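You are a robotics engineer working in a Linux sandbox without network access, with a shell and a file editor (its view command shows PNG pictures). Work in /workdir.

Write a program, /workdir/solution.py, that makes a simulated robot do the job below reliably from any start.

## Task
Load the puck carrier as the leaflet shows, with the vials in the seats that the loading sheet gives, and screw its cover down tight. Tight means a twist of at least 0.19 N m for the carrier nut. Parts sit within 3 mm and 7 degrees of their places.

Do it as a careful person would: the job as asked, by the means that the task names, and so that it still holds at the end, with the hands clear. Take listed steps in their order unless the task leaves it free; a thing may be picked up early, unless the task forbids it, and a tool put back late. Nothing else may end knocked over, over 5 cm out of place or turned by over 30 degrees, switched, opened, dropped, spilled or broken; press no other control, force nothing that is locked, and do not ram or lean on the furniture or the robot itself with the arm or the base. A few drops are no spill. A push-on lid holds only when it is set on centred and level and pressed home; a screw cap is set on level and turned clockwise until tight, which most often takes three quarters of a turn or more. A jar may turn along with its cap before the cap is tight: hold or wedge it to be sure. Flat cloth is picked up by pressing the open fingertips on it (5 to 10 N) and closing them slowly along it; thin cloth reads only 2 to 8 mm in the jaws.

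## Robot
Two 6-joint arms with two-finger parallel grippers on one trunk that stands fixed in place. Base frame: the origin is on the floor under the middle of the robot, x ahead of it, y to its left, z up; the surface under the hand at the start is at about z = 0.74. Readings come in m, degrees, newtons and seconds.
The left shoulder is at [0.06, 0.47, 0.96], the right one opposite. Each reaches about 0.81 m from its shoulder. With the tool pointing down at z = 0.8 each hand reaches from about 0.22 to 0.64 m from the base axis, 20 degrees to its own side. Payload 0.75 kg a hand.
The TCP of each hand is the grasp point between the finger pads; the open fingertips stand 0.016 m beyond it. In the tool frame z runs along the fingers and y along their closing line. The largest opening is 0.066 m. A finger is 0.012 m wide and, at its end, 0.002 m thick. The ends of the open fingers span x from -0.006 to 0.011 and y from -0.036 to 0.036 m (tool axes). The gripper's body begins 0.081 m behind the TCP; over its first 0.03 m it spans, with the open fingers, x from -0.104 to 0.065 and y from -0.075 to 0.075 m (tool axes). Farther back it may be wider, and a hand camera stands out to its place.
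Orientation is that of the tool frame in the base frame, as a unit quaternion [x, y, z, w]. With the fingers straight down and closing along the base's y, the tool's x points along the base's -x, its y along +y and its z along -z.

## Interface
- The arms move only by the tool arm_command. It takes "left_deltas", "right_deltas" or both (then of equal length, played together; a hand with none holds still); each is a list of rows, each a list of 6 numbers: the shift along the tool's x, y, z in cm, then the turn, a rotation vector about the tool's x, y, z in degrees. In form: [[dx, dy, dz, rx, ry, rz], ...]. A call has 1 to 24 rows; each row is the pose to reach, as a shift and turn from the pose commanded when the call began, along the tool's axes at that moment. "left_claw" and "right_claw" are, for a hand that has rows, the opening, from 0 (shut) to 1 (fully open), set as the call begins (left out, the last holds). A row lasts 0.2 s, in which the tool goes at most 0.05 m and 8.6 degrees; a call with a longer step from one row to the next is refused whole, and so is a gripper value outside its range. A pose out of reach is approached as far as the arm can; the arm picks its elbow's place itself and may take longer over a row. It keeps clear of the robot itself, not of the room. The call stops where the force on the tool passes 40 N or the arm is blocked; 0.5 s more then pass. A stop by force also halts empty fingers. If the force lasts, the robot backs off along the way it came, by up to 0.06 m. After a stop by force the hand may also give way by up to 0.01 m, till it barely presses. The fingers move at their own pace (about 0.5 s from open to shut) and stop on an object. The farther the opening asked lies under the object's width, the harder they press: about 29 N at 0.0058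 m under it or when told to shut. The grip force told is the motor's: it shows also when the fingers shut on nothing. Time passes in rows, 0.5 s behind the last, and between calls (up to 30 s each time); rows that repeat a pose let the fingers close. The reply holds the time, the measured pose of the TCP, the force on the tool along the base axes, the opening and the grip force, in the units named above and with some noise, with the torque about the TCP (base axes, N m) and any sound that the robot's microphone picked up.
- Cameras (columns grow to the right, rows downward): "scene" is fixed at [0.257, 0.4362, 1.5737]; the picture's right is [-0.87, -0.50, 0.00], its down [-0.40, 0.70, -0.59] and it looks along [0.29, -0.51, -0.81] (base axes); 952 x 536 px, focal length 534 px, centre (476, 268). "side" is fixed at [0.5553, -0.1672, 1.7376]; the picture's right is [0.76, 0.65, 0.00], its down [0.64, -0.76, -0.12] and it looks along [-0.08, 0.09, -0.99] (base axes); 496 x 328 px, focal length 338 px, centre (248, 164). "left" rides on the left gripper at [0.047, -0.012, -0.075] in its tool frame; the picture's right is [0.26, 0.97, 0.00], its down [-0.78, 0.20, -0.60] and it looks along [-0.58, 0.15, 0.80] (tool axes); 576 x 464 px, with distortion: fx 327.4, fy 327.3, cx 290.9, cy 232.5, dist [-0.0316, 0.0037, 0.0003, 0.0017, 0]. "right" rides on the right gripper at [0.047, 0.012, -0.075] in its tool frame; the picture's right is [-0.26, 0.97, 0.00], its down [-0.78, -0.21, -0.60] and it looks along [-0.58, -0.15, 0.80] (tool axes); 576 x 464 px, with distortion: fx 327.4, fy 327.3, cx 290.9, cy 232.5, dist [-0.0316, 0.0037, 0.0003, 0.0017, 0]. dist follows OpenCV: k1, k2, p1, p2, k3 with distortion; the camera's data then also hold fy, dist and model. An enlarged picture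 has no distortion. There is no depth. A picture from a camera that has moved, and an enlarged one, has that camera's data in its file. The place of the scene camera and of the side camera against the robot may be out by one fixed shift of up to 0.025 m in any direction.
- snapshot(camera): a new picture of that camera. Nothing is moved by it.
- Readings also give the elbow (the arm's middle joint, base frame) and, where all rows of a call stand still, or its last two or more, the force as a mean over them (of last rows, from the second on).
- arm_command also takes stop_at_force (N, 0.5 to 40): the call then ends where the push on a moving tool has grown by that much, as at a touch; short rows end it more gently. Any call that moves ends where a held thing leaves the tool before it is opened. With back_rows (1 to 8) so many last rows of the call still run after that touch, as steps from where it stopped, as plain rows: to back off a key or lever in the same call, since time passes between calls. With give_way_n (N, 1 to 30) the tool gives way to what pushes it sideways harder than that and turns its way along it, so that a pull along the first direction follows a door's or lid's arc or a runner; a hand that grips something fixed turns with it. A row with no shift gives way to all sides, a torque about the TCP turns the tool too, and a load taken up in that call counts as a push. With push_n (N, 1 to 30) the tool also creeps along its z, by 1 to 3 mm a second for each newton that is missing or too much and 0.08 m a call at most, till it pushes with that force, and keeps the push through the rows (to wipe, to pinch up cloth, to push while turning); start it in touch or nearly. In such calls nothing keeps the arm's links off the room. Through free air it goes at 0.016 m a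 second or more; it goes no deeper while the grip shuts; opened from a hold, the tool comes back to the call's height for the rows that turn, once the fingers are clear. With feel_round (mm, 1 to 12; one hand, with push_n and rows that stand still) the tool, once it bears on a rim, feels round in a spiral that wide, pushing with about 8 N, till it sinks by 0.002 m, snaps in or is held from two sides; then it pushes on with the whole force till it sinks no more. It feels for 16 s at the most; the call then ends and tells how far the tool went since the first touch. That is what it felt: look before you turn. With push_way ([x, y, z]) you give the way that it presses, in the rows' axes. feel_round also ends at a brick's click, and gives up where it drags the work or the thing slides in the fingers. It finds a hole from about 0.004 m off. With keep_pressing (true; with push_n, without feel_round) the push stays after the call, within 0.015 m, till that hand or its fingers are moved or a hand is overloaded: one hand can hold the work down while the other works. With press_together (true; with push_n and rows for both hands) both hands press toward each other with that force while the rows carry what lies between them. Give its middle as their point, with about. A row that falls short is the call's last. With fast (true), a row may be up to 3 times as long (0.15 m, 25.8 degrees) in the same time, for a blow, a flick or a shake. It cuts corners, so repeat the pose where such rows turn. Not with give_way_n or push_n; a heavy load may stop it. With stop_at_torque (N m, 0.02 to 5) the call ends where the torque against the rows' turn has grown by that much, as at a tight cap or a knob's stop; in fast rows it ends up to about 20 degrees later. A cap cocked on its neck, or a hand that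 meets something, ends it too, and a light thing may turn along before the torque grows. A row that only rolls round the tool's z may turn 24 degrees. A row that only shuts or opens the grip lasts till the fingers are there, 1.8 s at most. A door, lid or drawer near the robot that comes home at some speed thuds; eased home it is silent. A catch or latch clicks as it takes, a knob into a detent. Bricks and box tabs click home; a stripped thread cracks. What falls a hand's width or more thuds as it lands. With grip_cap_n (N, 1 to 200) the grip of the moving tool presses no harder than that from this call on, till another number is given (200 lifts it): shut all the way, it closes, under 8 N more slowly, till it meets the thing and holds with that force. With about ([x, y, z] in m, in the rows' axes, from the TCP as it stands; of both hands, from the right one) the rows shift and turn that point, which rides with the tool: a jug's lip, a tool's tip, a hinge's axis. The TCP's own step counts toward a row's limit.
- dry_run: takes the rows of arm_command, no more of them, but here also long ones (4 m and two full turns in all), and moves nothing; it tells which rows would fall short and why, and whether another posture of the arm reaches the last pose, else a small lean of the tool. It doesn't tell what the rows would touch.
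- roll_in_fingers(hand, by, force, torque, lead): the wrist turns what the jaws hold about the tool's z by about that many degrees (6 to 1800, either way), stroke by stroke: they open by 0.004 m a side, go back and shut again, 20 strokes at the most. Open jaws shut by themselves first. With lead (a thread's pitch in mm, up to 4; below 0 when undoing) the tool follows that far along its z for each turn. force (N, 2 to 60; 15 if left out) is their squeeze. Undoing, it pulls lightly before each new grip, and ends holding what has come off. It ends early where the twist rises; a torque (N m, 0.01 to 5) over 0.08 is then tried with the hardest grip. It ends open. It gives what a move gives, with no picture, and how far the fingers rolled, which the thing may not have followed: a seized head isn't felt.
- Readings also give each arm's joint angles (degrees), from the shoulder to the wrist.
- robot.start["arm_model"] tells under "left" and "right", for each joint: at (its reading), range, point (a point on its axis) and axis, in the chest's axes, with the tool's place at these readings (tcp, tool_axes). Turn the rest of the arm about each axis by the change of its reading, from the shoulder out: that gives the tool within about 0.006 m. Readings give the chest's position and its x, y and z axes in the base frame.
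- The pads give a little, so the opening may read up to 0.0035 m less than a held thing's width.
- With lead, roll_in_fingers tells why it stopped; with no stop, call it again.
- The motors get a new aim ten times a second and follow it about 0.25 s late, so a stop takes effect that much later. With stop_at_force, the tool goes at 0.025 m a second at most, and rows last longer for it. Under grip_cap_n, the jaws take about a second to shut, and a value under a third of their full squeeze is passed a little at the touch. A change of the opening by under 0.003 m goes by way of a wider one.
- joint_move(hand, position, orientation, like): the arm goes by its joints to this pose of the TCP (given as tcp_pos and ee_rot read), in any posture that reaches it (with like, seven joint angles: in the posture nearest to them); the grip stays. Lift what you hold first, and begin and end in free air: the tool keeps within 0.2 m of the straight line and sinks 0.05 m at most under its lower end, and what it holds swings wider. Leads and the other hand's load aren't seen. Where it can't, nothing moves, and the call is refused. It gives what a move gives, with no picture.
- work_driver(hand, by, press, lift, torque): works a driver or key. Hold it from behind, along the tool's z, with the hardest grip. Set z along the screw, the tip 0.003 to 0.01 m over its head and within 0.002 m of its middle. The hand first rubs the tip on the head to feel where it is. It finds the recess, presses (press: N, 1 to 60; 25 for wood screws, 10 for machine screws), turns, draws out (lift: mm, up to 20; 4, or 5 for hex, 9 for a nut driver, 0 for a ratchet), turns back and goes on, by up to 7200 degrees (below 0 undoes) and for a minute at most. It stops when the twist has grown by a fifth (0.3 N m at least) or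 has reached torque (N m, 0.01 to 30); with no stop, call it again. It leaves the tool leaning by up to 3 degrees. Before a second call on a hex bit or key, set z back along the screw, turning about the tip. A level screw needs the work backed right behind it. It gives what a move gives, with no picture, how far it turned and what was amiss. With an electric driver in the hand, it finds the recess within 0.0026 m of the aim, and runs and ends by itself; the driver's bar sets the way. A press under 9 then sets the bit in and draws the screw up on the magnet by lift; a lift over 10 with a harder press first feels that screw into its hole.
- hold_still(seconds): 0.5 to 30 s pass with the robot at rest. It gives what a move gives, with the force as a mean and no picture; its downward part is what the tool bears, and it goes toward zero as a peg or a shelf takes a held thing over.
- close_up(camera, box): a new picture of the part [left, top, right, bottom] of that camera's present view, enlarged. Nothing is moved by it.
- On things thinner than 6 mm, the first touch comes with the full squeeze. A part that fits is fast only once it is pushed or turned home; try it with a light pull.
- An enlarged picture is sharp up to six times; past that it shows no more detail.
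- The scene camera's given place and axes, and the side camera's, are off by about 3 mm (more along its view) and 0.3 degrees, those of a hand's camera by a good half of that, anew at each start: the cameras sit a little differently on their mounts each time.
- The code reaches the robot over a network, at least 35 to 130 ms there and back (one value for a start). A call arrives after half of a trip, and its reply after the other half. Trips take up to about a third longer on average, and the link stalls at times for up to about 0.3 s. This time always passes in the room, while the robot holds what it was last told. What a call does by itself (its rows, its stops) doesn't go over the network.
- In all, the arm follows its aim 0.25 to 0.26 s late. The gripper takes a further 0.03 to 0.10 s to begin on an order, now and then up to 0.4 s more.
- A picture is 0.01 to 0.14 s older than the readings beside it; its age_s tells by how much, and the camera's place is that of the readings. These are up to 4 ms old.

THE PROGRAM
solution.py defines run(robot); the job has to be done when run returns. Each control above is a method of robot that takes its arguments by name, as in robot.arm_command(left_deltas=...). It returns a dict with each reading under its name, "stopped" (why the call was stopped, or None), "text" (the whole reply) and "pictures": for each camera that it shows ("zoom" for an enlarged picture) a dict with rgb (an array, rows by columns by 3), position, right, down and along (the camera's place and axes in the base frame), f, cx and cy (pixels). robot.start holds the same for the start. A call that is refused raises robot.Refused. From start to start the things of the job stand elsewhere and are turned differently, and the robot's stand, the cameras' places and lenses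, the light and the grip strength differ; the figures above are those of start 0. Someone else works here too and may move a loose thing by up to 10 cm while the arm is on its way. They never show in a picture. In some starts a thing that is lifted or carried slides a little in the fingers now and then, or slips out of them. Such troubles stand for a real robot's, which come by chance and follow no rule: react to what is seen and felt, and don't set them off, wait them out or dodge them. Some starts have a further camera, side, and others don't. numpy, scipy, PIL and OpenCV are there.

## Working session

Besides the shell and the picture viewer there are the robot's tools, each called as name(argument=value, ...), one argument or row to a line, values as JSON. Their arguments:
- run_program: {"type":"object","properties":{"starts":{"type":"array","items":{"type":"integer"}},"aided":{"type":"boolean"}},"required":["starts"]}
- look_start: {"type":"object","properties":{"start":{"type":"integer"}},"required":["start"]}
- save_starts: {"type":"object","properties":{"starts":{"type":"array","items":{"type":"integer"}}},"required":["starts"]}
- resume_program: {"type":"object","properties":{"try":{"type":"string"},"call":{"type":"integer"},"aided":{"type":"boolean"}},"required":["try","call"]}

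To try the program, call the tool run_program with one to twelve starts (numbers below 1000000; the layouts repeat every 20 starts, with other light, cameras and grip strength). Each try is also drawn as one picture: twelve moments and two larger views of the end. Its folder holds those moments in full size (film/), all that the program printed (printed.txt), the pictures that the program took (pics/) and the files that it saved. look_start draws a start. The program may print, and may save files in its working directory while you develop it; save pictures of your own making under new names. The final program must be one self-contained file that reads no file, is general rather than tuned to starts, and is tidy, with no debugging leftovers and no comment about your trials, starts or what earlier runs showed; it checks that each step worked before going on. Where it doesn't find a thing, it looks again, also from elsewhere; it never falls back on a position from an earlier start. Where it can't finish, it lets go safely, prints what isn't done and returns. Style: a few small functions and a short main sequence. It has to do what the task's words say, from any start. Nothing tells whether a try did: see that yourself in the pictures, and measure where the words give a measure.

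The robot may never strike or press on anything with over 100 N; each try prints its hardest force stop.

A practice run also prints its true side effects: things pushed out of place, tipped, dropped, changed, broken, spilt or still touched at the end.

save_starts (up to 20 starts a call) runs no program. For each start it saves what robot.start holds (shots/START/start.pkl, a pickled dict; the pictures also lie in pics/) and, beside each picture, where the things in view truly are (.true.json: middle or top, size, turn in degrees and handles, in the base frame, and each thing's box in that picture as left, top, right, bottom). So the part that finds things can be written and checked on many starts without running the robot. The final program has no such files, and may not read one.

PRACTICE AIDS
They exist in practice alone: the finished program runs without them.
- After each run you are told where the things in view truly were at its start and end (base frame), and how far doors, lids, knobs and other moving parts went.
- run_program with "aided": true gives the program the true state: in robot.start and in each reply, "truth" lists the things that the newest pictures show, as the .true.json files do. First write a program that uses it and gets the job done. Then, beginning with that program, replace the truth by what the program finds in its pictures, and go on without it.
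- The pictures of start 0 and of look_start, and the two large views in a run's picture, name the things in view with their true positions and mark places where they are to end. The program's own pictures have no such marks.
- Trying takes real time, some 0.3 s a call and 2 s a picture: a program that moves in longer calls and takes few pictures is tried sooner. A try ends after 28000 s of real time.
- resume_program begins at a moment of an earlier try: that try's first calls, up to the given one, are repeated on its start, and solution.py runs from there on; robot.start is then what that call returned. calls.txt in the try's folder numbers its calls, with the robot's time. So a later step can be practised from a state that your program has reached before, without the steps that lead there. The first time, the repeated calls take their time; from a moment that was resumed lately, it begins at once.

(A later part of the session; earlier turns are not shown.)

```bash
cd /workdir; cat w/src/30_vision* w/src/40_hand*
```

```text
# ---------------------------------------------------------------- seeing

HUES = {"red": 28, "orange": 56, "yellow": 82, "green": 150, "teal": 205, "blue": 245, "purple": 298}
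FOUND, GOOD, SURE = 0.33, 0.44, 0.53  # ratings of a fit, from the least that counts to one that leaves no doubt


class Picture:
    """A camera's picture as log brightness and two log colour ratios, and the camera's pose.

    Hands are those that may be in the picture; the first of them carries the camera. Blockers are
    things that may hide others.
    """

    def __init__(self, data, hands=()):
        self.hands, self.blockers = hands, [load for hand in hands for load in hand.children]
        self.pose = hands[0].pose @ hands[0].mount if hands else camera_pose(data)
        self.focal = np.array([data["f"], data.get("fy", data["f"])])
        self.centre = np.array([data["cx"], data["cy"]]) - 0.5
        self.distortion = data.get("dist", np.zeros(5))
        self.size = np.array(data["rgb"].shape[1::-1])
        logs = np.log(cv2.GaussianBlur(data["rgb"].astype("f4"), (0, 0), 0.9) + 20)
        self.tone = logs @ np.array([[1 / 3, 1, 0.5], [1 / 3, -1, 0.5], [1 / 3, 0, -1]], "f4")
        tints = self.tone[::4, ::4, 1:].reshape(-1, 2)
        self.tone[..., 1:] -= np.median(np.r_[tints[norm(tints, axis=1) < 0.35], [[0, 0]]], axis=0)

    def pixels(self, frame, points):
        """Where points, given in a frame, appear."""
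        ahead = apply(inv(self.pose) @ frame, points)
        x, y = np.moveaxis(ahead[..., :2] / np.maximum(ahead[..., 2:], 1), -1, 0)
        k1, k2, p1, p2, _ = self.distortion
        r = np.minimum(x * x + y * y, 3)
        gain = 1 + k1 * r + k2 * r * r + 2 * p1 * y + 2 * p2 * x
        return np.stack([x * gain + p2 * r, y * gain + p1 * r], axis=-1) * self.focal + self.centre

    def sample(self, pixels):
        grid = pixels.astype("f4").reshape(len(pixels), -1, 2)
        tones = cv2.remap(self.tone, grid, None, cv2.INTER_LINEAR, borderMode=cv2.BORDER_REPLICATE)
        return tones.reshape(*pixels.shape[:-1], 3)

    def holds(self, pixels):
        return ((pixels > 3) & (pixels < self.size - 4)).all(axis=-1)

    def scale(self, frame):
        """Pixels to the millimetre at a place."""
        return self.focal[0] / norm(frame[:3, 3] - self.pose[:3, 3])

    def box(self, frame, radius):
        """The part of the picture that shows a radius round a place."""
        half = self.size / 2 * np.clip(2 * radius * self.scale(frame) / self.size[1], 1 / 6, 0.95)
        middle = np.clip(self.pixels(frame, np.zeros(3)), half, self.size - half)
        return np.r_[middle - half, middle + half].round().astype(int).tolist()


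def camera_pose(data):
    axes = Rotation.from_matrix(np.c_[data["right"], data["down"], data["along"]]).as_matrix()
    return pose(np.array(data["position"]) * 1000, axes)


def tint_of(colour):
    return turn("z", HUES[colour])[:2, 0] if colour in HUES else np.zeros(2)


def colour_of(tone):
    """The name of a tone's colour; a bright tone without one has None."""
    if norm(tone[1:]) > 0.25:
        return max(HUES, key=lambda colour: tint_of(colour) @ tone[1:])
    return "black" if tone[0] < np.log(110) else None


def behind_rods(points, eye, rods):
    hidden, rays = np.zeros(len(points), bool), eye - points
    for x, y, radius, bottom, top in rods:
        enter, leave = np.sort((np.array([[bottom], [top]]) - points[:, 2]) / (rays[:, 2] + 1e-9), axis=0).clip(0, 1)
        offset = points[:, :2] - (x, y)
        nearest = np.clip(-(offset * rays[:, :2]).sum(1) / (rays[:, :2] ** 2 + 1e-9).sum(1), enter, leave)
        hidden |= (leave > enter + 1e-4) & (norm(offset + nearest[:, None] * rays[:, :2], axis=1) < radius - 0.1)
    return hidden


def behind_fingers(points, eye, opening):
    """Which points the fingers hide from an eye; all are given in the tool's frame."""
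    rays = points - eye
    depths = np.minimum(norm(eye) + np.arange(-75, 35, 2.5), norm(rays, axis=1)[:, None] - 2)
    return finger_gap(eye + depths[..., None] * unit(rays)[:, None], opening).min(axis=1) < 0.8


def in_sight(picture, thing, points):
    """Which points of a thing are hidden neither by other things nor by fingers."""
    free = picture.holds(picture.pixels(thing.pose, points))
    for other in {*thing.root().family(), *picture.blockers}:
        into = inv(other.pose)
        free &= ~behind_rods(apply(into @ thing.pose, points), (into @ picture.pose)[:3, 3], other.rods + other.bulk)
    for hand in picture.hands:
        into = hand.mount @ inv(picture.pose) if hand is picture.hands[0] else inv(hand.pose)
        free &= ~behind_fingers(apply(into @ thing.pose, points), (into @ picture.pose)[:3, 3], hand.opening)
    return free


def outline(picture, thing, alone=False):
    """The edge samples of a thing, and of what it carries, that the picture should show."""
    edges = []
    for member in [thing] if alone else thing.family():
        eye = (inv(member.pose) @ picture.pose)[:3, 3]
        facing = (unit(eye - member.edges[:, :3]) * member.edges[:, 6:]).sum(1)
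        own = [member.edges[facing > 0.05 + 0.25 * abs(member.edges[:, 8])]]
        for x, y, radius, bottom, top in member.rods:
            bearing = np.arctan2(eye[1] - y, eye[0] - x)
            aside = np.arccos(min(radius / np.hypot(eye[0] - x, eye[1] - y), 1))
            for angle in (bearing + aside, bearing - aside):
                foot = x + radius * np.cos(angle), y + radius * np.sin(angle)
                own.append(line((*foot, bottom), (*foot, top), int(max((top - bottom) / 2.5, radius))))
        edges.append(carried(inv(thing.pose) @ member.pose, np.vstack(own)))
    edges = np.vstack(edges)
    return edges[in_sight(picture, thing, edges[:, :3])]


def spots_of(thing):
    """The spots of a thing and of what it carries: their points and their tints."""
    rows = [np.r_[apply(inv(thing.pose) @ member.pose, point), tint_of(colour)]
            for member in thing.family() for point, colour in member.spots if colour in HUES]
    return np.hsplit(np.reshape(rows, (-1, 5)), [3])


def colours_agree(picture, thing):
    """The share of a thing's spots in sight that have their colour."""
    points, tints = spots_of(thing)
    seen = in_sight(picture, thing, points)
    if seen.sum() < 3:
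        return 1.0
    tones = picture.sample(picture.pixels(thing.pose, points[seen]))[:, 1:]
    return np.mean((tones * tints[seen]).sum(1) > np.maximum(0.1, 0.85 * norm(tones, axis=1)))


def mistaken(picture, thing):
    """Whether a loose vial is being fitted to another vial or, end on, to a mere cap or dot of the sheet."""
    if thing.parent or not thing.slim:
        return False
    ray = unit((thing.crown - picture.pose)[:3, 3])
    cap = colour_of(picture.sample(picture.pixels(thing.pose, [thing.waist]))[0])
    end_on = abs(ray @ thing.pose[:3, 2]) > (0.91 if thing.lost and not toppled(thing.pose) else 0.97)
    return (thing.name != f"{cap} vial" or end_on
            or any(norm(np.cross((twin.crown - thing.crown)[:3, 3], ray)) < 14 for twin in thing.twins))


def nearest_edges(picture, pixels, normals, window, faint):
    """For each sample, how far along its normal the picture has an edge, and how good that is."""
    steps = np.arange(-np.ceil(2.5 * window) - 1, np.ceil(2.5 * window) + 1.01, 0.5)
    across = pixels[:, None] + steps[:, None] * normals[:, None]
    strips = [picture.sample(across + k * normals[:, None, ::-1] * (1, -1)) for k in (-1.5, 0, 1.5)]
    mean = sum(strips) / 3
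    contrast = norm(mean[:, 4:] - mean[:, :-4], axis=2)
    askew = norm(strips[0] - strips[2], axis=2)[:, 3:-3] / 1.5
    before, here, after, steps = contrast[:, :-2], contrast[:, 1:-1], contrast[:, 2:], steps[3:-3]
    merit = (here > before) * (here >= after) * np.exp(-0.5 * (steps / window) ** 2)
    merit = merit * here / (here + faint) * np.maximum(1 - (askew / (here + 1e-6)) ** 2, 0)
    best = np.arange(len(pixels)), merit.argmax(axis=1)
    bend = np.minimum(before[best] - 2 * here[best] + after[best], -1e-6)
    return steps[best[1]] + np.clip(0.25 * (before[best] - after[best]) / bend, -0.25, 0.25), merit[best]


def edge_pull(picture, frame, edges, slack, faint):
    """The normal equations that move edge samples onto the picture's edges, and their merits."""
    points, window = edges[:, :3], slack * max(picture.scale(frame), 2.5)
    pixels = picture.pixels(frame, points)
    normals = unit(picture.pixels(frame, points + 0.1 * edges[:, 3:6]) - pixels)[:, ::-1] * (1, -1)
    misses, merits = nearest_edges(picture, pixels, normals, window, faint)
    slopes = np.array([((picture.pixels(frame @ nudge(step / 100), points) - pixels) * normals).sum(1) * 100
                       for step in np.eye(6)])
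    weighted = slopes * merits / (window + 0.5) ** 2
    return weighted @ slopes.T, weighted @ misses, merits.sum(), len(merits)


def fit(pictures, thing, spread, slack=1.6, alone=False):
    """Move a thing onto the pictures' edges, which lie within about slack of it, and rate the fit.

    Spread tells how unsure its pose is: three shifts and three turns, in its own axes.
    """
    guess, firmness = thing.pose, np.diag(1 / np.square(spread))
    enough = 0.4 * min(np.sum(thing.edges[:, 8] >= 0), 300)
    for slacks in (np.geomspace(slack, 0.45, 9), (0.8, 0.45, 0.45)):
        views = [(picture, outline(picture, thing, alone)) for picture in pictures]
        if sum(len(edges) for _, edges in views) < enough / 2:
            return 0.0
        for near in slacks:
            pulls = [edge_pull(picture, thing.pose, edges, near, thing.faint) for picture, edges in views if len(edges)]
            stiffness, pull, merit, count = map(sum, zip(*pulls))
            pull = pull - firmness @ step_of(inv(guess) @ thing.pose)
            thing.pose = thing.pose @ nudge(np.linalg.solve(stiffness + firmness, pull))
    if mistaken(pictures[0], thing):
        return 0.0
    return merit / max(count, enough) * min(colours_agree(pictures[0], thing) + thing.fading, 1)


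def plan_view(picture, plane, cell, half, faint):
    """The picture laid onto a level plane: edge directions (angles doubled) and tints per cell."""
    ticks = (np.arange(4 * half + 2) - 2 * half - 0.5) * cell / 2
    pixels = picture.pixels(plane, np.dstack([*np.meshgrid(ticks, ticks), np.zeros((len(ticks),) * 2)]))
    tones = cv2.GaussianBlur(picture.sample(pixels), (0, 0), 0.8)
    dy, dx = np.gradient(tones, axis=(0, 1))
    slope = np.sqrt((dx * dx + dy * dy).sum(2, keepdims=True))
    directions = np.dstack([(dx * dx - dy * dy).sum(2), 2 * (dx * dy).sum(2)]) / (slope * (slope + faint / 2) + 1e-9)
    tints = tones[..., 1:] / np.maximum(norm(tones[..., 1:], axis=2, keepdims=True), 0.5)
    field = (np.dstack([directions, tints]) * picture.holds(pixels)[..., None]).astype("f4")
    return cv2.resize(cv2.GaussianBlur(field, (0, 0), 1), None, fx=0.5, fy=0.5, interpolation=cv2.INTER_AREA)


def likely_poses(picture, thing, guess, reach, swing):
    """Rated poses of a thing within reach of a guess and turned by up to swing."""
    thing.pose, fallen = guess, thing.round and toppled(guess)
    size, swing = (thing.face, swing) if fallen else (thing.radius, swing * (not thing.round))
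    edges = outline(picture, thing) if swing < 180 else thing.edges[thing.edges[:, 8] > 0]
    (points, tints), plane = spots_of(thing), thing.crown
    eye = picture.pose[:3, 3] - plane[:3, 3]
    cell = max(size / 60, 1.5 / picture.scale(plane), 0.8)
    half, cells = int(1.3 * size / cell) + 8, int(reach / cell)
    field = plan_view(picture, plane, cell, half + cells, thing.faint)

    def cast(frame, places):
        rays = apply(inv(plane) @ frame, places) - eye
        return (eye[:2] - rays[:, :2] * eye[2] / np.minimum(rays[:, 2:], -1)) / cell + half

    rated = []
    for yaw in np.linspace(-swing, swing, 2 * int(np.radians(swing) * (size + thing.radius) / cell / 3 + 0.5) + 1):
        thing.pose = frame = plane @ flat(0, 0, 0, yaw) @ inv(plane) @ guess
        edges = outline(picture, thing) if fallen else edges
        places = cast(frame, np.r_[edges[:, :3], points])
        x, y = unit(cast(frame, edges[:, :3] + 0.1 * edges[:, 3:6]) - places[:len(edges)]).T
        values = np.r_[np.c_[y * y - x * x, -2 * x * y, 0 * x, 0 * x], np.c_[0 * tints, 3 * tints]]
        stencil = np.zeros((2 * half + 3, 2 * half + 3, 4), "f4")
        np.add.at(stencil, tuple(np.clip(places + 1.5, 0, 2 * half + 2).astype(int).T[::-1]), values)
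        votes = cv2.matchTemplate(field, stencil[1:-1, 1:-1], cv2.TM_CCORR)
        for _ in range(3):
            _, vote, _, peak = cv2.minMaxLoc(votes)
            rated.append((vote, flat(*(np.array(peak) - cells) * cell, 0) @ frame))
            cv2.circle(votes, peak, 4, -1e6, -1)
    return rated


def best_fit(picture, thing, rated, count, spread):
    """The rating and pose of the best fit from so many of the best rated poses that differ."""
    starts, results = [], [(0.0, rated[0][1])]
    for _, frame in sorted(rated, key=lambda entry: -entry[0]):
        thing.pose = frame
        if all(norm(step_of(inv(frame) @ other)) > 5 for other in starts) and not mistaken(picture, thing):
            starts.append(frame)
            results.append((fit([picture], thing, spread), thing.pose))
        if len(starts) == count:
            break
    return max(results, key=lambda result: result[0])


def locate(picture, thing, reach, swing, spread):
    """Search the picture round a thing's last pose; give the best rating and its pose.

    Unless the find is sure, it also allows for a hand's camera being higher or steeper than read.
    """
    guess, count = thing.pose, 8 if swing == 180 else 3
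    rated = [(np.inf, guess)] + likely_poses(picture, thing, guess, reach, swing)
    results = [best_fit(picture, thing, rated, count, spread)]
    if picture.hands and results[0][0] < SURE:
        eye, across = pose(picture.pose[:3, 3]), unit(np.cross(guess[:3, 3] - picture.pose[:3, 3], UP))
        errors = [pose(UP * min(reach, 20) * share) for share in (-0.4, -0.2, 0.2, 0.4)]
        errors += [eye @ nudge(np.r_[0, 0, 0, across * pitch]) @ inv(eye) for pitch in (-3, 3)
                   if reach > 30 and not thing.round]
        for error in errors:
            rated = likely_poses(picture, thing, error @ guess, reach, swing)
            results.append(best_fit(picture, thing, rated, count // 3 + 1, spread))
    results.append(best_fit(picture, thing, results, 1, spread))
    thing.pose = guess
    return max(results, key=lambda result: result[0])


# ---------------------------------------------------------------- the arms

SHOULDERS = {"left": np.array([60.0, 470.0, 960.0]), "right": np.array([60.0, -470.0, 960.0])}
UPPER_ARM, FOREARM, WRIST_TO_TCP = np.array([59.55, 0.0, 300.0]), 300.0, 200.0
LOWEST_ELBOW = turn("y", 70) @ UPPER_ARM
PLAY = np.array([0.3, 0.72, 0.41, 0.11, 0.13, 0.18])  # about how far friction lets each joint trail its aim
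PINCH = np.array([1.5, 0.0, 10.0])  # where the pads bear, in the tool's frame
WIDE_OPEN = 66.0
TRAVEL_HEIGHT = TABLE + 145


class Trouble(Exception):
    """A step did not work."""


def tool_at(shoulder, joints):
    upper = turn("ZY", joints[:2])
    lower = upper @ turn("Y", joints[2])
    tool = lower @ turn("ZYZ", joints[3:])
    return pose(shoulder + upper @ UPPER_ARM + lower[:, 2] * FOREARM + tool[:, 2] * WRIST_TO_TCP, tool)


def joint_rates(shoulder, joints):
    """How the tool shifts and turns, in its own axes, for each degree of each joint."""
    back = inv(tool_at(shoulder, joints))
    return np.array([step_of(back @ tool_at(shoulder, joints + step / 100)) * 100 for step in np.eye(6)]).T


def grasp(point, heading, lean):
    """The tool's pose that pinches a point from above, the fingers leaning towards the heading."""
    return pose(point, turn("ZY", (heading, 180 - lean))) @ pose(-PINCH)


def backed(tool, distance):
    """The tool drawn back so that its camera keeps the pinched point in view."""
    return tool @ pose((distance / 3, 0, -distance))


class Hand:
    """An arm with its gripper and camera. Its pose is the reading, set right by what it has seen."""

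    def __init__(self, robot, side):
        self.robot, self.side, self.shoulder = robot, side, SHOULDERS[side]
        self.other, self.children = None, []
        self.skew = np.eye(4)  # the true tool against the read one, before the wrist's roll
        self.play, self.trail = PLAY, np.zeros(6)  # trail is where each joint's aim lies within its play
        self.note(robot.start)
        self.mount = inv(self.read) @ camera_pose(robot.start["pictures"][side])

    def note(self, reply):
        axes = Rotation.from_quat(reply[f"{self.side}_ee_rot"]).as_matrix()
        self.read = pose(np.array(reply[f"{self.side}_tcp_pos"]) * 1000, axes)
        self.opening = reply[f"{self.side}_gripper_width"] * 1000
        self.force = norm(reply[f"{self.side}_wrist_force"])
        signs = (-1, 1, 1, -1, 1, -1) if self.side == "left" else 1
        self.joints = np.delete(reply[f"{self.side}_joint angles"], 2) * signs
        return reply

    @property
    def pose(self):
        roll = nudge((0, 0, 0, 0, 0, self.joints[5]))
        return self.read @ roll.T @ self.skew @ roll

    def as_read(self, tool):
        """What the motors would read with the tool at a pose."""
        roll = flat(0, 0, 0, self.joints[5] + self.swing(self.pose) - self.swing(tool))
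        return tool @ roll.T @ inv(self.skew) @ roll

    def level(self, seen):
        """Learn the tool's skew from a thing that was seen tilted but stands level; give its pose."""
        righting = Rotation.align_vectors([UP], [seen[:3, 2]])[0].as_matrix()
        before, roll = self.pose, flat(0, 0, 0, self.joints[5])
        self.skew = roll @ inv(self.read) @ pose(before[:3, 3], righting @ before[:3, :3]) @ roll.T
        return self.pose @ inv(before) @ seen

    def bearing(self, frame):
        x, y, _ = frame[:3, 3] - self.shoulder
        return np.degrees(np.arctan2(y, x))

    def swing(self, tool):
        """How far a pose of the tool is turned from the arm's own direction."""
        return wrap(yaw_of(tool) + 180 - self.bearing(tool))

    def spare_reach(self, tool):
        x, y, z = apply(self.as_read(tool), -UP * WRIST_TO_TCP) - self.shoulder
        return FOREARM - 12 - norm((np.hypot(x, y), 0, z) - LOWEST_ELBOW)

    def within_reach(self, tool):
        inward = turn("z", self.bearing(tool @ pose(-UP * WRIST_TO_TCP)))[:, 0]
        return pose(inward * 1.2 * min(self.spare_reach(tool), 0)) @ tool

    def spans(self, thing):
        return -3.5 < self.opening - thing.width < 1.5

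    def picture(self, around=None, radius=None):
        """A picture of the whole view, or an enlarged one of a radius round a frame."""
        if around is None:
            return Picture(self.robot.snapshot(camera=self.side)["pictures"][self.side], (self, self.other))
        whole = Picture(self.robot.start["pictures"][self.side], (self,))
        reply = self.robot.close_up(camera=self.side, box=whole.box(around, radius))
        return Picture(reply["pictures"]["zoom"], (self, self.other))

    def send(self, steps, **options):
        """Play steps, each a shift and a turn from the present aim, in the tool's axes."""
        begun = np.eye(4)
        for first in range(0, len(steps), 24):
            frames = [nudge(step) for step in steps[first:first + 24]]
            rows = [(step_of(inv(begun) @ frame) / (10, 10, 10, 1, 1, 1)).tolist() for frame in frames]
            reply = self.note(self.robot.arm_command(**{f"{self.side}_deltas": rows}, **options))
            if reply["stopped"] and "stop_at_torque" not in options:
                raise Trouble(f"the {self.side} arm was stopped: {reply['stopped']}")
            begun = frames[-1]
        return reply

    def grip(self, opening):
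        self.send([np.zeros(6)], **{f"{self.side}_claw": float(min(opening / WIDE_OPEN, 1))})

    def move(self, *goals, pace=23):
        """Go through poses of the tool on straight lines, at so many millimetres a row."""
        frames = [np.eye(4)]
        for goal in goals:
            leg = step_of(inv(frames[-1]) @ inv(self.read) @ self.as_read(goal))
            count = int(max(norm(leg[:3]) / pace, norm(leg[3:]) / 6)) + 1
            frames += [frames[-1] @ nudge(leg * (k + 1) / count) for k in range(count)]
        rates = joint_rates(self.shoulder, self.joints)
        trail = np.clip(self.trail + 3 * np.linalg.solve(rates, leg), -self.play, self.play)
        frames[-1] = frames[-1] @ nudge(rates @ (trail - self.trail))
        self.trail = trail
        self.send([step_of(frame) for frame in frames[1:]])

    def travel(self, goal):
        """Go to a pose, over the tops of all parts unless it is close by; the other hand makes way."""
        if norm(goal[:2, 3] - self.other.pose[:2, 3]) < 130:
            self.other.park()
        for _ in range(2):
            ends = (self.pose, goal) if norm(goal[:2, 3] - self.pose[:2, 3]) > 15 else ()
            tops = [raised(end, max(TRAVEL_HEIGHT - end[2, 3], 0)) for end in ends]
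            if abs(self.swing(goal) - self.swing(self.pose)) > 130:
                halfway = flat(*(self.pose + goal)[:2, 3] / 2, TRAVEL_HEIGHT)
                tops.insert(1, grasp(halfway[:3, 3], self.bearing(halfway), 10))
            self.move(*map(self.within_reach, tops), goal)
            for _ in range(2):
                if norm(goal[:3, 3] - self.pose[:3, 3]) < 30:
                    return
                self.send(np.zeros((5, 6)))
        raise Trouble(f"the {self.side} arm does not get where it is sent")

    def park(self):
        place = flat(280, 0.55 * self.shoulder[1], TRAVEL_HEIGHT + 40)
        if norm(place[:3, 3] - self.pose[:3, 3]) > 40:
            self.travel(grasp(place[:3, 3], self.bearing(place), 15))

    def steer(self, point, target, pace=6):
        """Take a point of the tool straight to a target by shifts alone, making up for joint play.

        Turns are carried out in coarse lumps, so they would spoil fine moves. Gives the way left.
        """
        rates = joint_rates(self.shoulder, self.joints)
        per_shift = inv(rates)[:, :3]
        at_point = rates[:3] + np.cross(np.radians(rates[3:].T), point).T
        way = (target - apply(self.pose, point)) @ self.read[:3, :3]
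        count = int(norm(way) / pace) + 1
        shift, gone, steps, before = np.zeros(3), np.zeros(6), [], self.read
        for k in range(count):
            shift = shift + way / count
            for _ in range(300):
                aims = self.trail + per_shift @ shift
                reached = np.clip(gone, aims - self.play, aims + self.play)
                shift = shift + 0.3 * (way * (k + 1) / count - at_point @ reached)
            gone = reached
            steps.append(np.r_[shift, 0, 0, 0])
        self.send(steps)
        self.learn_play(aims, gone, np.linalg.solve(rates, step_of(inv(before) @ self.read)))
        return target - apply(self.pose, point)

    def learn_play(self, aims, expected, moved):
        """Update play and trail from how far the joints went; one that reverses crosses all its play."""
        crossed = (np.sign(expected) * self.trail < -0.7 * self.play) & (abs(expected) < 1) & (self.force < 7)
        excess = np.clip(np.sign(expected) * (moved - expected), -0.15, 0.4)
        self.play = np.clip(self.play - 0.15 * crossed * excess, 0.6 * PLAY, 1.15 * PLAY)
        self.trail = np.clip(np.where(abs(moved) > 0.25, 10 * moved, aims - moved), -self.play, self.play)

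    def settle(self, point, target, within):
        """Steer until the point is within a distance of the upright line through the target."""
        for _ in range(8):
            way = target - apply(self.pose, point)
            if norm(way[:2]) < within and abs(way[2]) < max(within, 1.5):
                return
            left = self.steer(point, target - UP * way[2] * (0 < way[2] < 1.5))
            if self.force > 11 and norm(left) > min(5, 0.7 * norm(way)):
                return self.relax(left)

    def relax(self, left):
        """Take back the part of a way that the hand could not go, so that it stops pressing."""
        back = np.r_[-left @ self.read[:3, :3], 0, 0, 0]
        self.send(np.linspace(0, back, int(norm(left) / 15) + 2)[1:])

    def roll(self, degrees, pace, sink=0.0, **options):
        """Roll the wrist, clockwise as seen from above, at so many degrees a row."""
        steps = np.linspace(0, (0, 0, sink, 0, 0, degrees), int(abs(degrees) / pace) + 2)
        return self.send(steps[1:], **options)

    def push(self, point, target, pace=3):
        """Steer towards a target that the point may not get to, then take the strain off the arm."""
        left = self.steer(point, target, pace)
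        if norm(left) > 2:
            self.relax(left)
```

```bash
cd /workdir; cat w/src/50_finding* w/src/60_handling*
```

```text
# ---------------------------------------------------------------- finding things

STRAIGHT_AHEAD = (500, 0)  # the middle of the first search, which covers the whole table
FAR_END = 680  # the hands reach no farther ahead; what shows beyond is a drawing on the leaflet
LEDGES = (6, 24, 42, 62)  # heights over the table near which a fallen thing may come to rest


def resting_poses(thing, height):
    """Poses in which a thing may have come to rest under its last place, so high over the table."""
    ground = flat(*thing.crown[:2, 3], TABLE + height, yaw_of(thing.pose))
    postures = [pose(axes=turn("y", -tilt)) @ pose(-UP * thing.face) for tilt in thing.tilts]
    return [ground @ raised(posture, -apply(posture, thing.edges[:, :3])[:, 2].min()) for posture in postures]


def search(picture, thing, reach, swing):
    """Rated poses of a resting thing, the best first; one that is lost may rest at any height and tilt."""
    last, results = thing.pose, []
    for guesses in [resting_poses(thing, height) for height in LEDGES] if thing.lost else [[last]]:
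        for guess in guesses:
            thing.pose, tilt = guess, 5 if toppled(guess) else thing.radius / 50
            spread = (15, 15, 10, tilt, tilt) if picture.hands else (20, 20, 8, 0.3, 0.3)
            near = 30 if thing.slim and 15 < tilt_of(guess) < 60 else reach  # a vial leans only in its slot
            results.append(locate(picture, thing, near, swing, (*spread, 0.1 if thing.round else 10)))
        if any(rating > GOOD for rating, _ in results):
            break
    thing.pose = last
    return sorted(results, key=lambda result: -result[0])


def survey(robot, thing, reach):
    """Search round a thing's last place with the fixed cameras, for a hand to have a closer look."""
    best, found = 0.8 * FOUND, thing.pose
    for camera in sorted({"scene", "side"} & set(robot.start["pictures"])):
        whole = Picture(robot.start["pictures"][camera])
        reply = robot.close_up(camera=camera, box=whole.box(thing.pose, reach + thing.radius))
        rating, seen = search(Picture(reply["pictures"]["zoom"]), thing, reach, 180)[0]
        if rating > best and seen[0, 3] < FAR_END:
            best, found = rating, seen if thing.lost else flat(*seen[:2, 3], thing.pose[2, 3], yaw_of(seen))
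        if best > GOOD and not thing.lost:
            break
    thing.pose = found


def calibrate(hand):
    """Find how the hand's camera sits on its mount from the open fingers in its picture."""
    fingers = make_fingers(hand.opening)
    for turned in (0, 25, -25):
        hand.move(hand.pose @ flat(0, 0, 0, turned))
        picture = hand.picture()
        picture.hands, results = (), []
        for x, y in itertools.product((-2, 2), repeat=2):
            fingers.pose = hand.pose @ flat(x, y, 0)
            results.append((fit([picture], fingers, (4, 4, 3, 0.15, 0.15, 0.15), slack=3), fingers.pose))
        rating, seen = max(results, key=lambda result: result[0])
        if rating > FOUND:
            hand.mount = inv(seen) @ picture.pose
            return
    raise Trouble(f"the {hand.side} camera does not show its fingers")


def look(hand, thing, reach=20, swing=6):
    """Update a resting thing's pose from where the hand is; give the picture, or None if unseen."""
    picture = hand.picture()
    rating, seen = search(picture, thing, reach, swing)[0]
    if rating < (GOOD if thing.slim else FOUND):  # the few edges of a slim thing may fit by chance
        return None
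    thing.pose, thing.lost = seen if thing.round else hand.level(seen), False
    picture.pose = hand.pose @ hand.mount
    return picture


def viewpoint(hand, frame, distance, lean, aside=0):
    views = [backed(grasp(frame[:3, 3], hand.bearing(frame) + aside, more), distance) for more in range(lean, 60, 3)]
    return next((view for view in views if hand.spare_reach(view) > 10), views[-1])


def find(hand, thing):
    """Look for a resting thing from well above it, from other sides and with the fixed cameras."""
    for aside, reach in ((0, 130), (25, 130), (-25, 400), (0, 0)):
        hand.travel(viewpoint(hand, thing.crown, 100 + 0.5 * thing.radius, 5, aside))
        picture = not thing.lost and look(hand, thing, 40, 12) or look(hand, thing, 120, 180)
        if picture:
            return picture
        if reach:
            hand.park()
            hand.other.park()
            survey(hand.robot, thing, reach)
    raise Trouble(f"the {thing.name} is not to be seen")


def study(hand, thing):
    """Look at a fallen thing from three sides, since one view may mislead; tell if they agree on its pose."""
    def support(picture, frame):
        thing.pose = frame
        return locate(picture, thing, 30, 0, (15, 15, 10, 0.5, 0.5, 0.1))[0]

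    pictures, thing.lost = [], True
    for lean, aside in ((25, -45), (25, 45), (10, 0)):
        hand.travel(viewpoint(hand, thing.crown, 90, lean, aside))
        pictures.append(hand.picture())
    frames = [thing.pose] + [frame for picture in pictures for _, frame in search(picture, thing, 100, 180)[:3]]
    ratings = [np.mean([support(picture, frame) for picture in pictures]) for frame in frames]
    thing.pose, thing.lost = frames[np.argmax(ratings)], False
    return max(ratings) > (FOUND + GOOD) / 2


def approach(hand, thing, hover, known=False):
    """Bring the hand to hover(), a pose by a resting thing, and see the thing from there."""
    for attempt in range(3):
        if attempt or not known:
            find(hand, thing)
        for _ in range(3):
            hand.travel(hover())
            picture = look(hand, thing)
            if not picture:
                break
            if norm(step_of(inv(hand.pose) @ hover())) < 8:
                return picture
    raise Trouble(f"the hand does not get to the {thing.name}")


def read_colours(hand, thing, points):
    """The colours round some points of a thing, each seen alike from two viewpoints."""
    votes = [Counter() for _ in points]
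    for distance, aside in ((190, 0), (225, 0), (210, -20), (210, 20), (170, 0)):
        picture = approach(hand, thing, lambda: viewpoint(hand, thing.pose, distance, 0, aside), any(votes))
        for point, vote in zip(points, votes):
            ring = arc(point, 2, 8)[:, :3]
            if in_sight(picture, thing, ring).all():
                vote[colour_of(np.median(picture.sample(picture.pixels(thing.pose, ring)), axis=0))] += 1
        if all(max(vote.values(), default=0) >= 2 for vote in votes):
            return [max(vote, key=vote.get) for vote in votes]
    raise Trouble(f"the colours on the {thing.name} cannot be made out")


def read_board(hand, board):
    """Note the vials that stand on the board, and give the sheet's (puck, seat, colour) entries."""
    caps = [apply(slot, (0, 0, VIAL_TOP - 3)) for slot in SLOTS]
    dots = [apply(diagram, (*seat, 0)) for diagram in DIAGRAMS for seat in SEATS]
    rings = [apply(diagram, (32, 0, 0)) for diagram in DIAGRAMS]
    colours = iter(read_colours(hand, board, caps + dots + rings))
    caps, dots, rings = [[next(colours) for _ in points] for points in (caps, dots, rings)]
    if set(rings) != set(WELLS) or any(dots.count(colour) > caps.count(colour) for colour in dots if colour):
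        raise Trouble("the sheet does not read as a load of these pucks and vials")
    for slot, colour in zip(SLOTS, caps):
        if colour:
            vial = make_vial(colour)
            vial.attach(board, slot)
            vial.depot = board.pose @ flat(0, -50, BOARD_TOP, 180)
    return [(*place, colour) for place, colour in zip(itertools.product(rings, SEATS), dots) if colour]


# ---------------------------------------------------------------- handling things

SETTLED = (0.5, 0.5, 0.3, 0.2, 0.2, 0.7)  # how unsure the pose of a thing is that sits in its place
BODY_CORNERS = [(65, 0, -64), (-104, 0, -81)]  # what comes lowest when a gripper leans either way


def clearance(tool, opening, things):
    """The least gap that a gripper's fingers, camera and body leave to the boards and to some things' rods."""
    gaps = list(apply(tool, BODY_CORNERS)[:, 2] - TABLE - BOARD_TOP)
    for thing in things:
        for x, y, radius, bottom, top in thing.rods:
            points = apply(inv(tool) @ thing.pose, np.linspace((x, y, bottom), (x, y, top), 12))
            to_camera = norm(points - np.clip(points, (51, -8, -81), (51, 8, -81)), axis=1) - 17
            to_body = np.maximum(points[:, 2] + 78, norm(points[:, :2], axis=1) - 130)
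            gaps.append(np.min([finger_gap(points, opening), to_camera, to_body]) - radius)
    return min(gaps)


def leaning(hand, frame, least):
    """A grasp of a frame's origin that leans along its x no more than the arm's reach asks for."""
    tools = [frame @ grasp((0, 0, 0), 0, lean) for lean in range(least, 45, 4)]
    return next((tool for tool in tools if hand.spare_reach(tool) > 0), tools[-1])


def reach_for(hand, thing, grip, above, known):
    """Lower the open fingers round a thing to grip(), a pose of the tool; tell if they get there."""
    def hover():  # the camera of a hand that leans far sees the thing only from farther back
        tool = raised(grip(), above)
        return pose(tool[:3, 2] * (5, 5, 0) * min(tilt_of(tool) - 140, 0)) @ tool

    approach(hand, thing.root(), hover, known)
    goal = grip()
    hand.grip(thing.width + 16)
    hand.move(raised(goal, above - 5))
    leeway = (hand.opening - thing.width) / 5
    for height, within in ((above - 12, leeway), (7, leeway + 1), (0, 1.1)):
        target = apply(raised(goal, height), PINCH)
        hand.settle(PINCH, target, within)
        if norm(target - apply(hand.pose, PINCH)) > within + 2.5:
            return False
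    return True


def take_hold(hand, thing, grip, above, known=False):
    if reach_for(hand, thing, grip, above, known):
        hand.grip(0)
    if not hand.spans(thing):
        raise Trouble(f"the fingers missed the {thing.name}")


def let_go(hand, rise, gap=7):
    """Open the fingers a little, draw them up, and only then open them wide."""
    hand.grip(hand.opening + gap)
    hand.steer(PINCH, apply(hand.pose, PINCH) + UP * rise)
    hand.grip(WIDE_OPEN)


def pick_up(hand, thing, grip, known=False):
    if thing.parent is hand:
        return
    take_hold(hand, thing, grip, 45 if tilt_of(thing.pose) > 60 else 28, known)
    thing.attach(hand)
    if thing.depot is None:
        thing.depot = thing.pose
    hand.steer(thing.local[:3, 3], thing.pose[:3, 3] + UP * 40, pace=4)
    if not hand.spans(thing):
        raise Trouble(f"the {thing.name} slipped from the fingers")


def set_down(hand, thing, posture=np.eye(4), tipped=0):
    """Lower a held thing by feel onto its depot and let go of it; if tipped, it rights itself."""
    foot, place = thing.local[:3, 3], thing.depot @ pose(axes=turn("y", tipped)) @ posture
    hand.travel(raised(place, 25) @ inv(thing.local))
    for _ in range(12):
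        left = hand.steer(foot, np.r_[place[:2, 3], thing.pose[2, 3] - 4])
        if left[2] < -2 and hand.force > 5:
            break
    hand.relax(left)
    thing.attach(None)
    thing.pose = thing.depot @ posture
    let_go(hand, 45, gap=16)


def stand_by(hand, thing, home, local, rank=0):
    """Post the idle hand where its camera has the freest view, or a lesser one, of a thing over its place."""
    def hidden(view):
        points, eye = apply(raised(place, 16), thing.edges[:, :3]), view @ hand.mount
        return round(6 * np.any([behind_rods(apply(inv(each.pose), points), (inv(each.pose) @ eye)[:3, 3], each.rods)
                                 for each in home.root().family() if each is not thing], axis=0).mean())

    place, outward = home.pose @ local, -np.sign(hand.shoulder[1])
    views = [viewpoint(hand, raised(place, 10), 180, 24, outward * aside) @ pose((80, 0, 0))
             for aside in (0, 15, 30, 45)]
    hand.travel(sorted(views, key=hidden)[rank])


def watch(hand, home, thing):
    """A picture from the idle hand, with the camera placed by how the thing's home shows in it."""
    carrier = home.root()
    middle = pose((thing.pose + home.pose + carrier.pose)[:3, 3] / 3)
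    picture = hand.picture(middle, max(thing.radius + 30, 90))
    rating, seen = search(picture, carrier, 45, 12)[0]
    if rating < FOUND:
        return None
    picture.pose = carrier.pose @ inv(seen) @ picture.pose
    believed = home.pose
    if fit([picture], home, SETTLED, slack=0.8, alone=True) > FOUND:
        picture.pose = believed @ inv(home.pose) @ picture.pose
    home.pose = believed
    return picture


def sight(hand, thing, home, blind):
    """Measure with both cameras where a thing is against its home, and tell whether it was seen.

    Blind means that the thing hides its home from the camera of the hand that holds it.
    """
    own = None if blind else look(hand, home.root())
    if own:
        fit([own], home, SETTLED, slack=0.8, alone=True)
    pictures = [picture for picture in (own, watch(hand.other, home, thing)) if picture]
    for picture in pictures:
        picture.blockers += home.root().family()
    held, guess, results = thing.parent is hand, thing.local, [(FOUND, thing.pose)]
    reach = 30 if held and not own else 6
    for pivot in (0, 10, -10, 20, -20) if held else (0,):  # a held thing may have swung between the pads
        for picture in pictures:
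            thing.local = pose(PINCH, turn("y", pivot)) @ pose(-PINCH) @ guess
            thing.pose = locate(picture, thing, reach, 10 * (not thing.round), (*[reach / 3] * 3, 3, 3, 3))[1]
            results.append((fit(pictures, thing, (2, 2, 2, 3, 3, 2)) - abs(pivot) / 300, thing.pose))
        rating, thing.pose = max(results, key=lambda result: result[0])
        if rating > GOOD:
            break
    return rating > FOUND


def sightings(hand, thing, home, local, blind=False):
    """Yield how a thing is shifted and turned against a pose on its home, as seen from post after post."""
    guess = thing.local
    for rank in range(3):
        if rank:
            stand_by(hand.other, thing, home, local, rank)
        thing.local = guess
        if sight(hand, thing, home, blind):
            yield step_of(inv(home.pose @ local) @ thing.pose)


def offset(hand, thing, home, local, blind=False):
    """The first sighting of a thing that is held or is on its home."""
    if thing.parent is hand and not hand.spans(thing):
        raise Trouble(f"the {thing.name} slipped from the fingers")
    off = next(sightings(hand, thing, home, local, blind), None)
    if off is None:
        raise Trouble(f"the {thing.name} is not to be seen at its place")
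    return off


def line_up(hand, thing, home, local, blind, turning):
    """Bring a held thing to a pose just over its home, checking by eye until it is there."""
    for _ in range(5):
        off, goal = offset(hand, thing, home, local, blind), home.pose @ local
        askew = norm(off[3:5]) > 2.2 if thing.round else norm(off[3:5]) > 1.3 or abs(off[5]) > 50 / thing.radius
        if askew and turning:
            hand.move(raised(goal, 6) @ inv(thing.local), pace=8)
        close = norm(off[:2]) < 2.5 and abs(off[2]) < 8 and not (askew and turning)
        hand.settle(thing.local[:3, 3], goal[:3, 3], 0.55 if close else 1.3)
        if close:
            return


def ease_in(hand, thing, goal):
    """Lower a held thing in short steps through a pose where it may catch."""
    before = np.inf
    for _ in range(6):
        height = thing.pose[2, 3] - goal[2, 3]
        if height < -3:
            return
        hand.steer(thing.local[:3, 3], raised(goal, height - (3.5 if height < before - 1.2 else 1))[:3, 3])
        before = height


def get_through(hand, thing, home, mouth, blind, threaded):
    """Take a held thing past a point of its home where it may catch, and see that it got by."""
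    for attempt in range(5):
        line_up(hand, thing, home, raised(mouth, 3), blind, turning=attempt or not threaded)
        ease_in(hand, thing, home.pose @ mouth)
        off = offset(hand, thing, home, mouth, blind)
        if off[2] < (-2.5 if hand.force > 10 else -0.8) and norm(off[3:5]) < (7 if thing.round else 2.6):
            return
        hand.settle(thing.local[:3, 3], raised(home.pose @ mouth, 7)[:3, 3], 3)
        if not thing.round:  # a wide thing that catches tips towards the side where it has room
            mouth = mouth @ pose((np.clip(off[4] / 4, -0.8, 0.8), 0, 0))
    raise Trouble(f"the {thing.name} does not go in")


def put_in(hand, thing, home, local, mouths, blind=False):
    """Carry a held thing to its place on its home, by way of the points over it where it may catch."""
    stand_by(hand.other, thing, home, local)
    hand.travel(raised(home.pose @ local @ pose(mouths[0]), 20) @ inv(thing.local))
    for passed, mouth in enumerate(mouths):
        get_through(hand, thing, home, local @ pose(mouth), blind, threaded=passed)
    hand.push(thing.local[:3, 3], raised(home.pose @ local, -6)[:3, 3])


def sits(hand, thing, home, local):
    """Tell by eye whether a thing is down in its place."""
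    thing.attach(home, local)
    return any(norm(off[:2]) < 3 and -5 < off[2] < 2.8 and norm(off[3:5]) < (6.5 if thing.round else 3.5)
               for off in sightings(hand, thing, home, local))


def leave(hand, thing, home, local):
    """Let go of a thing, draw the hand up and check that the thing sits in its place."""
    thing.attach(None)
    let_go(hand, 45)
    if not sits(hand, thing, home, local):
        thing.attach(None)
        raise Trouble(f"the {thing.name} does not sit in its place")


def draw_back(hand, unload=False):
    """After a trouble, note what the hand has lost, let go of what it does not carry, and lift it."""
    for thing in hand.children:
        if not hand.spans(thing):
            thing.attach(None)
            thing.pose = resting_poses(thing, LEDGES[0])[0]
    rise = np.clip(TRAVEL_HEIGHT - hand.pose[2, 3], 0, 70)
    if not hand.children:
        return let_go(hand, rise)
    hand.steer(PINCH, apply(hand.pose, PINCH) + UP * rise)
    if unload:
        set_down(hand, hand.children[0])
```

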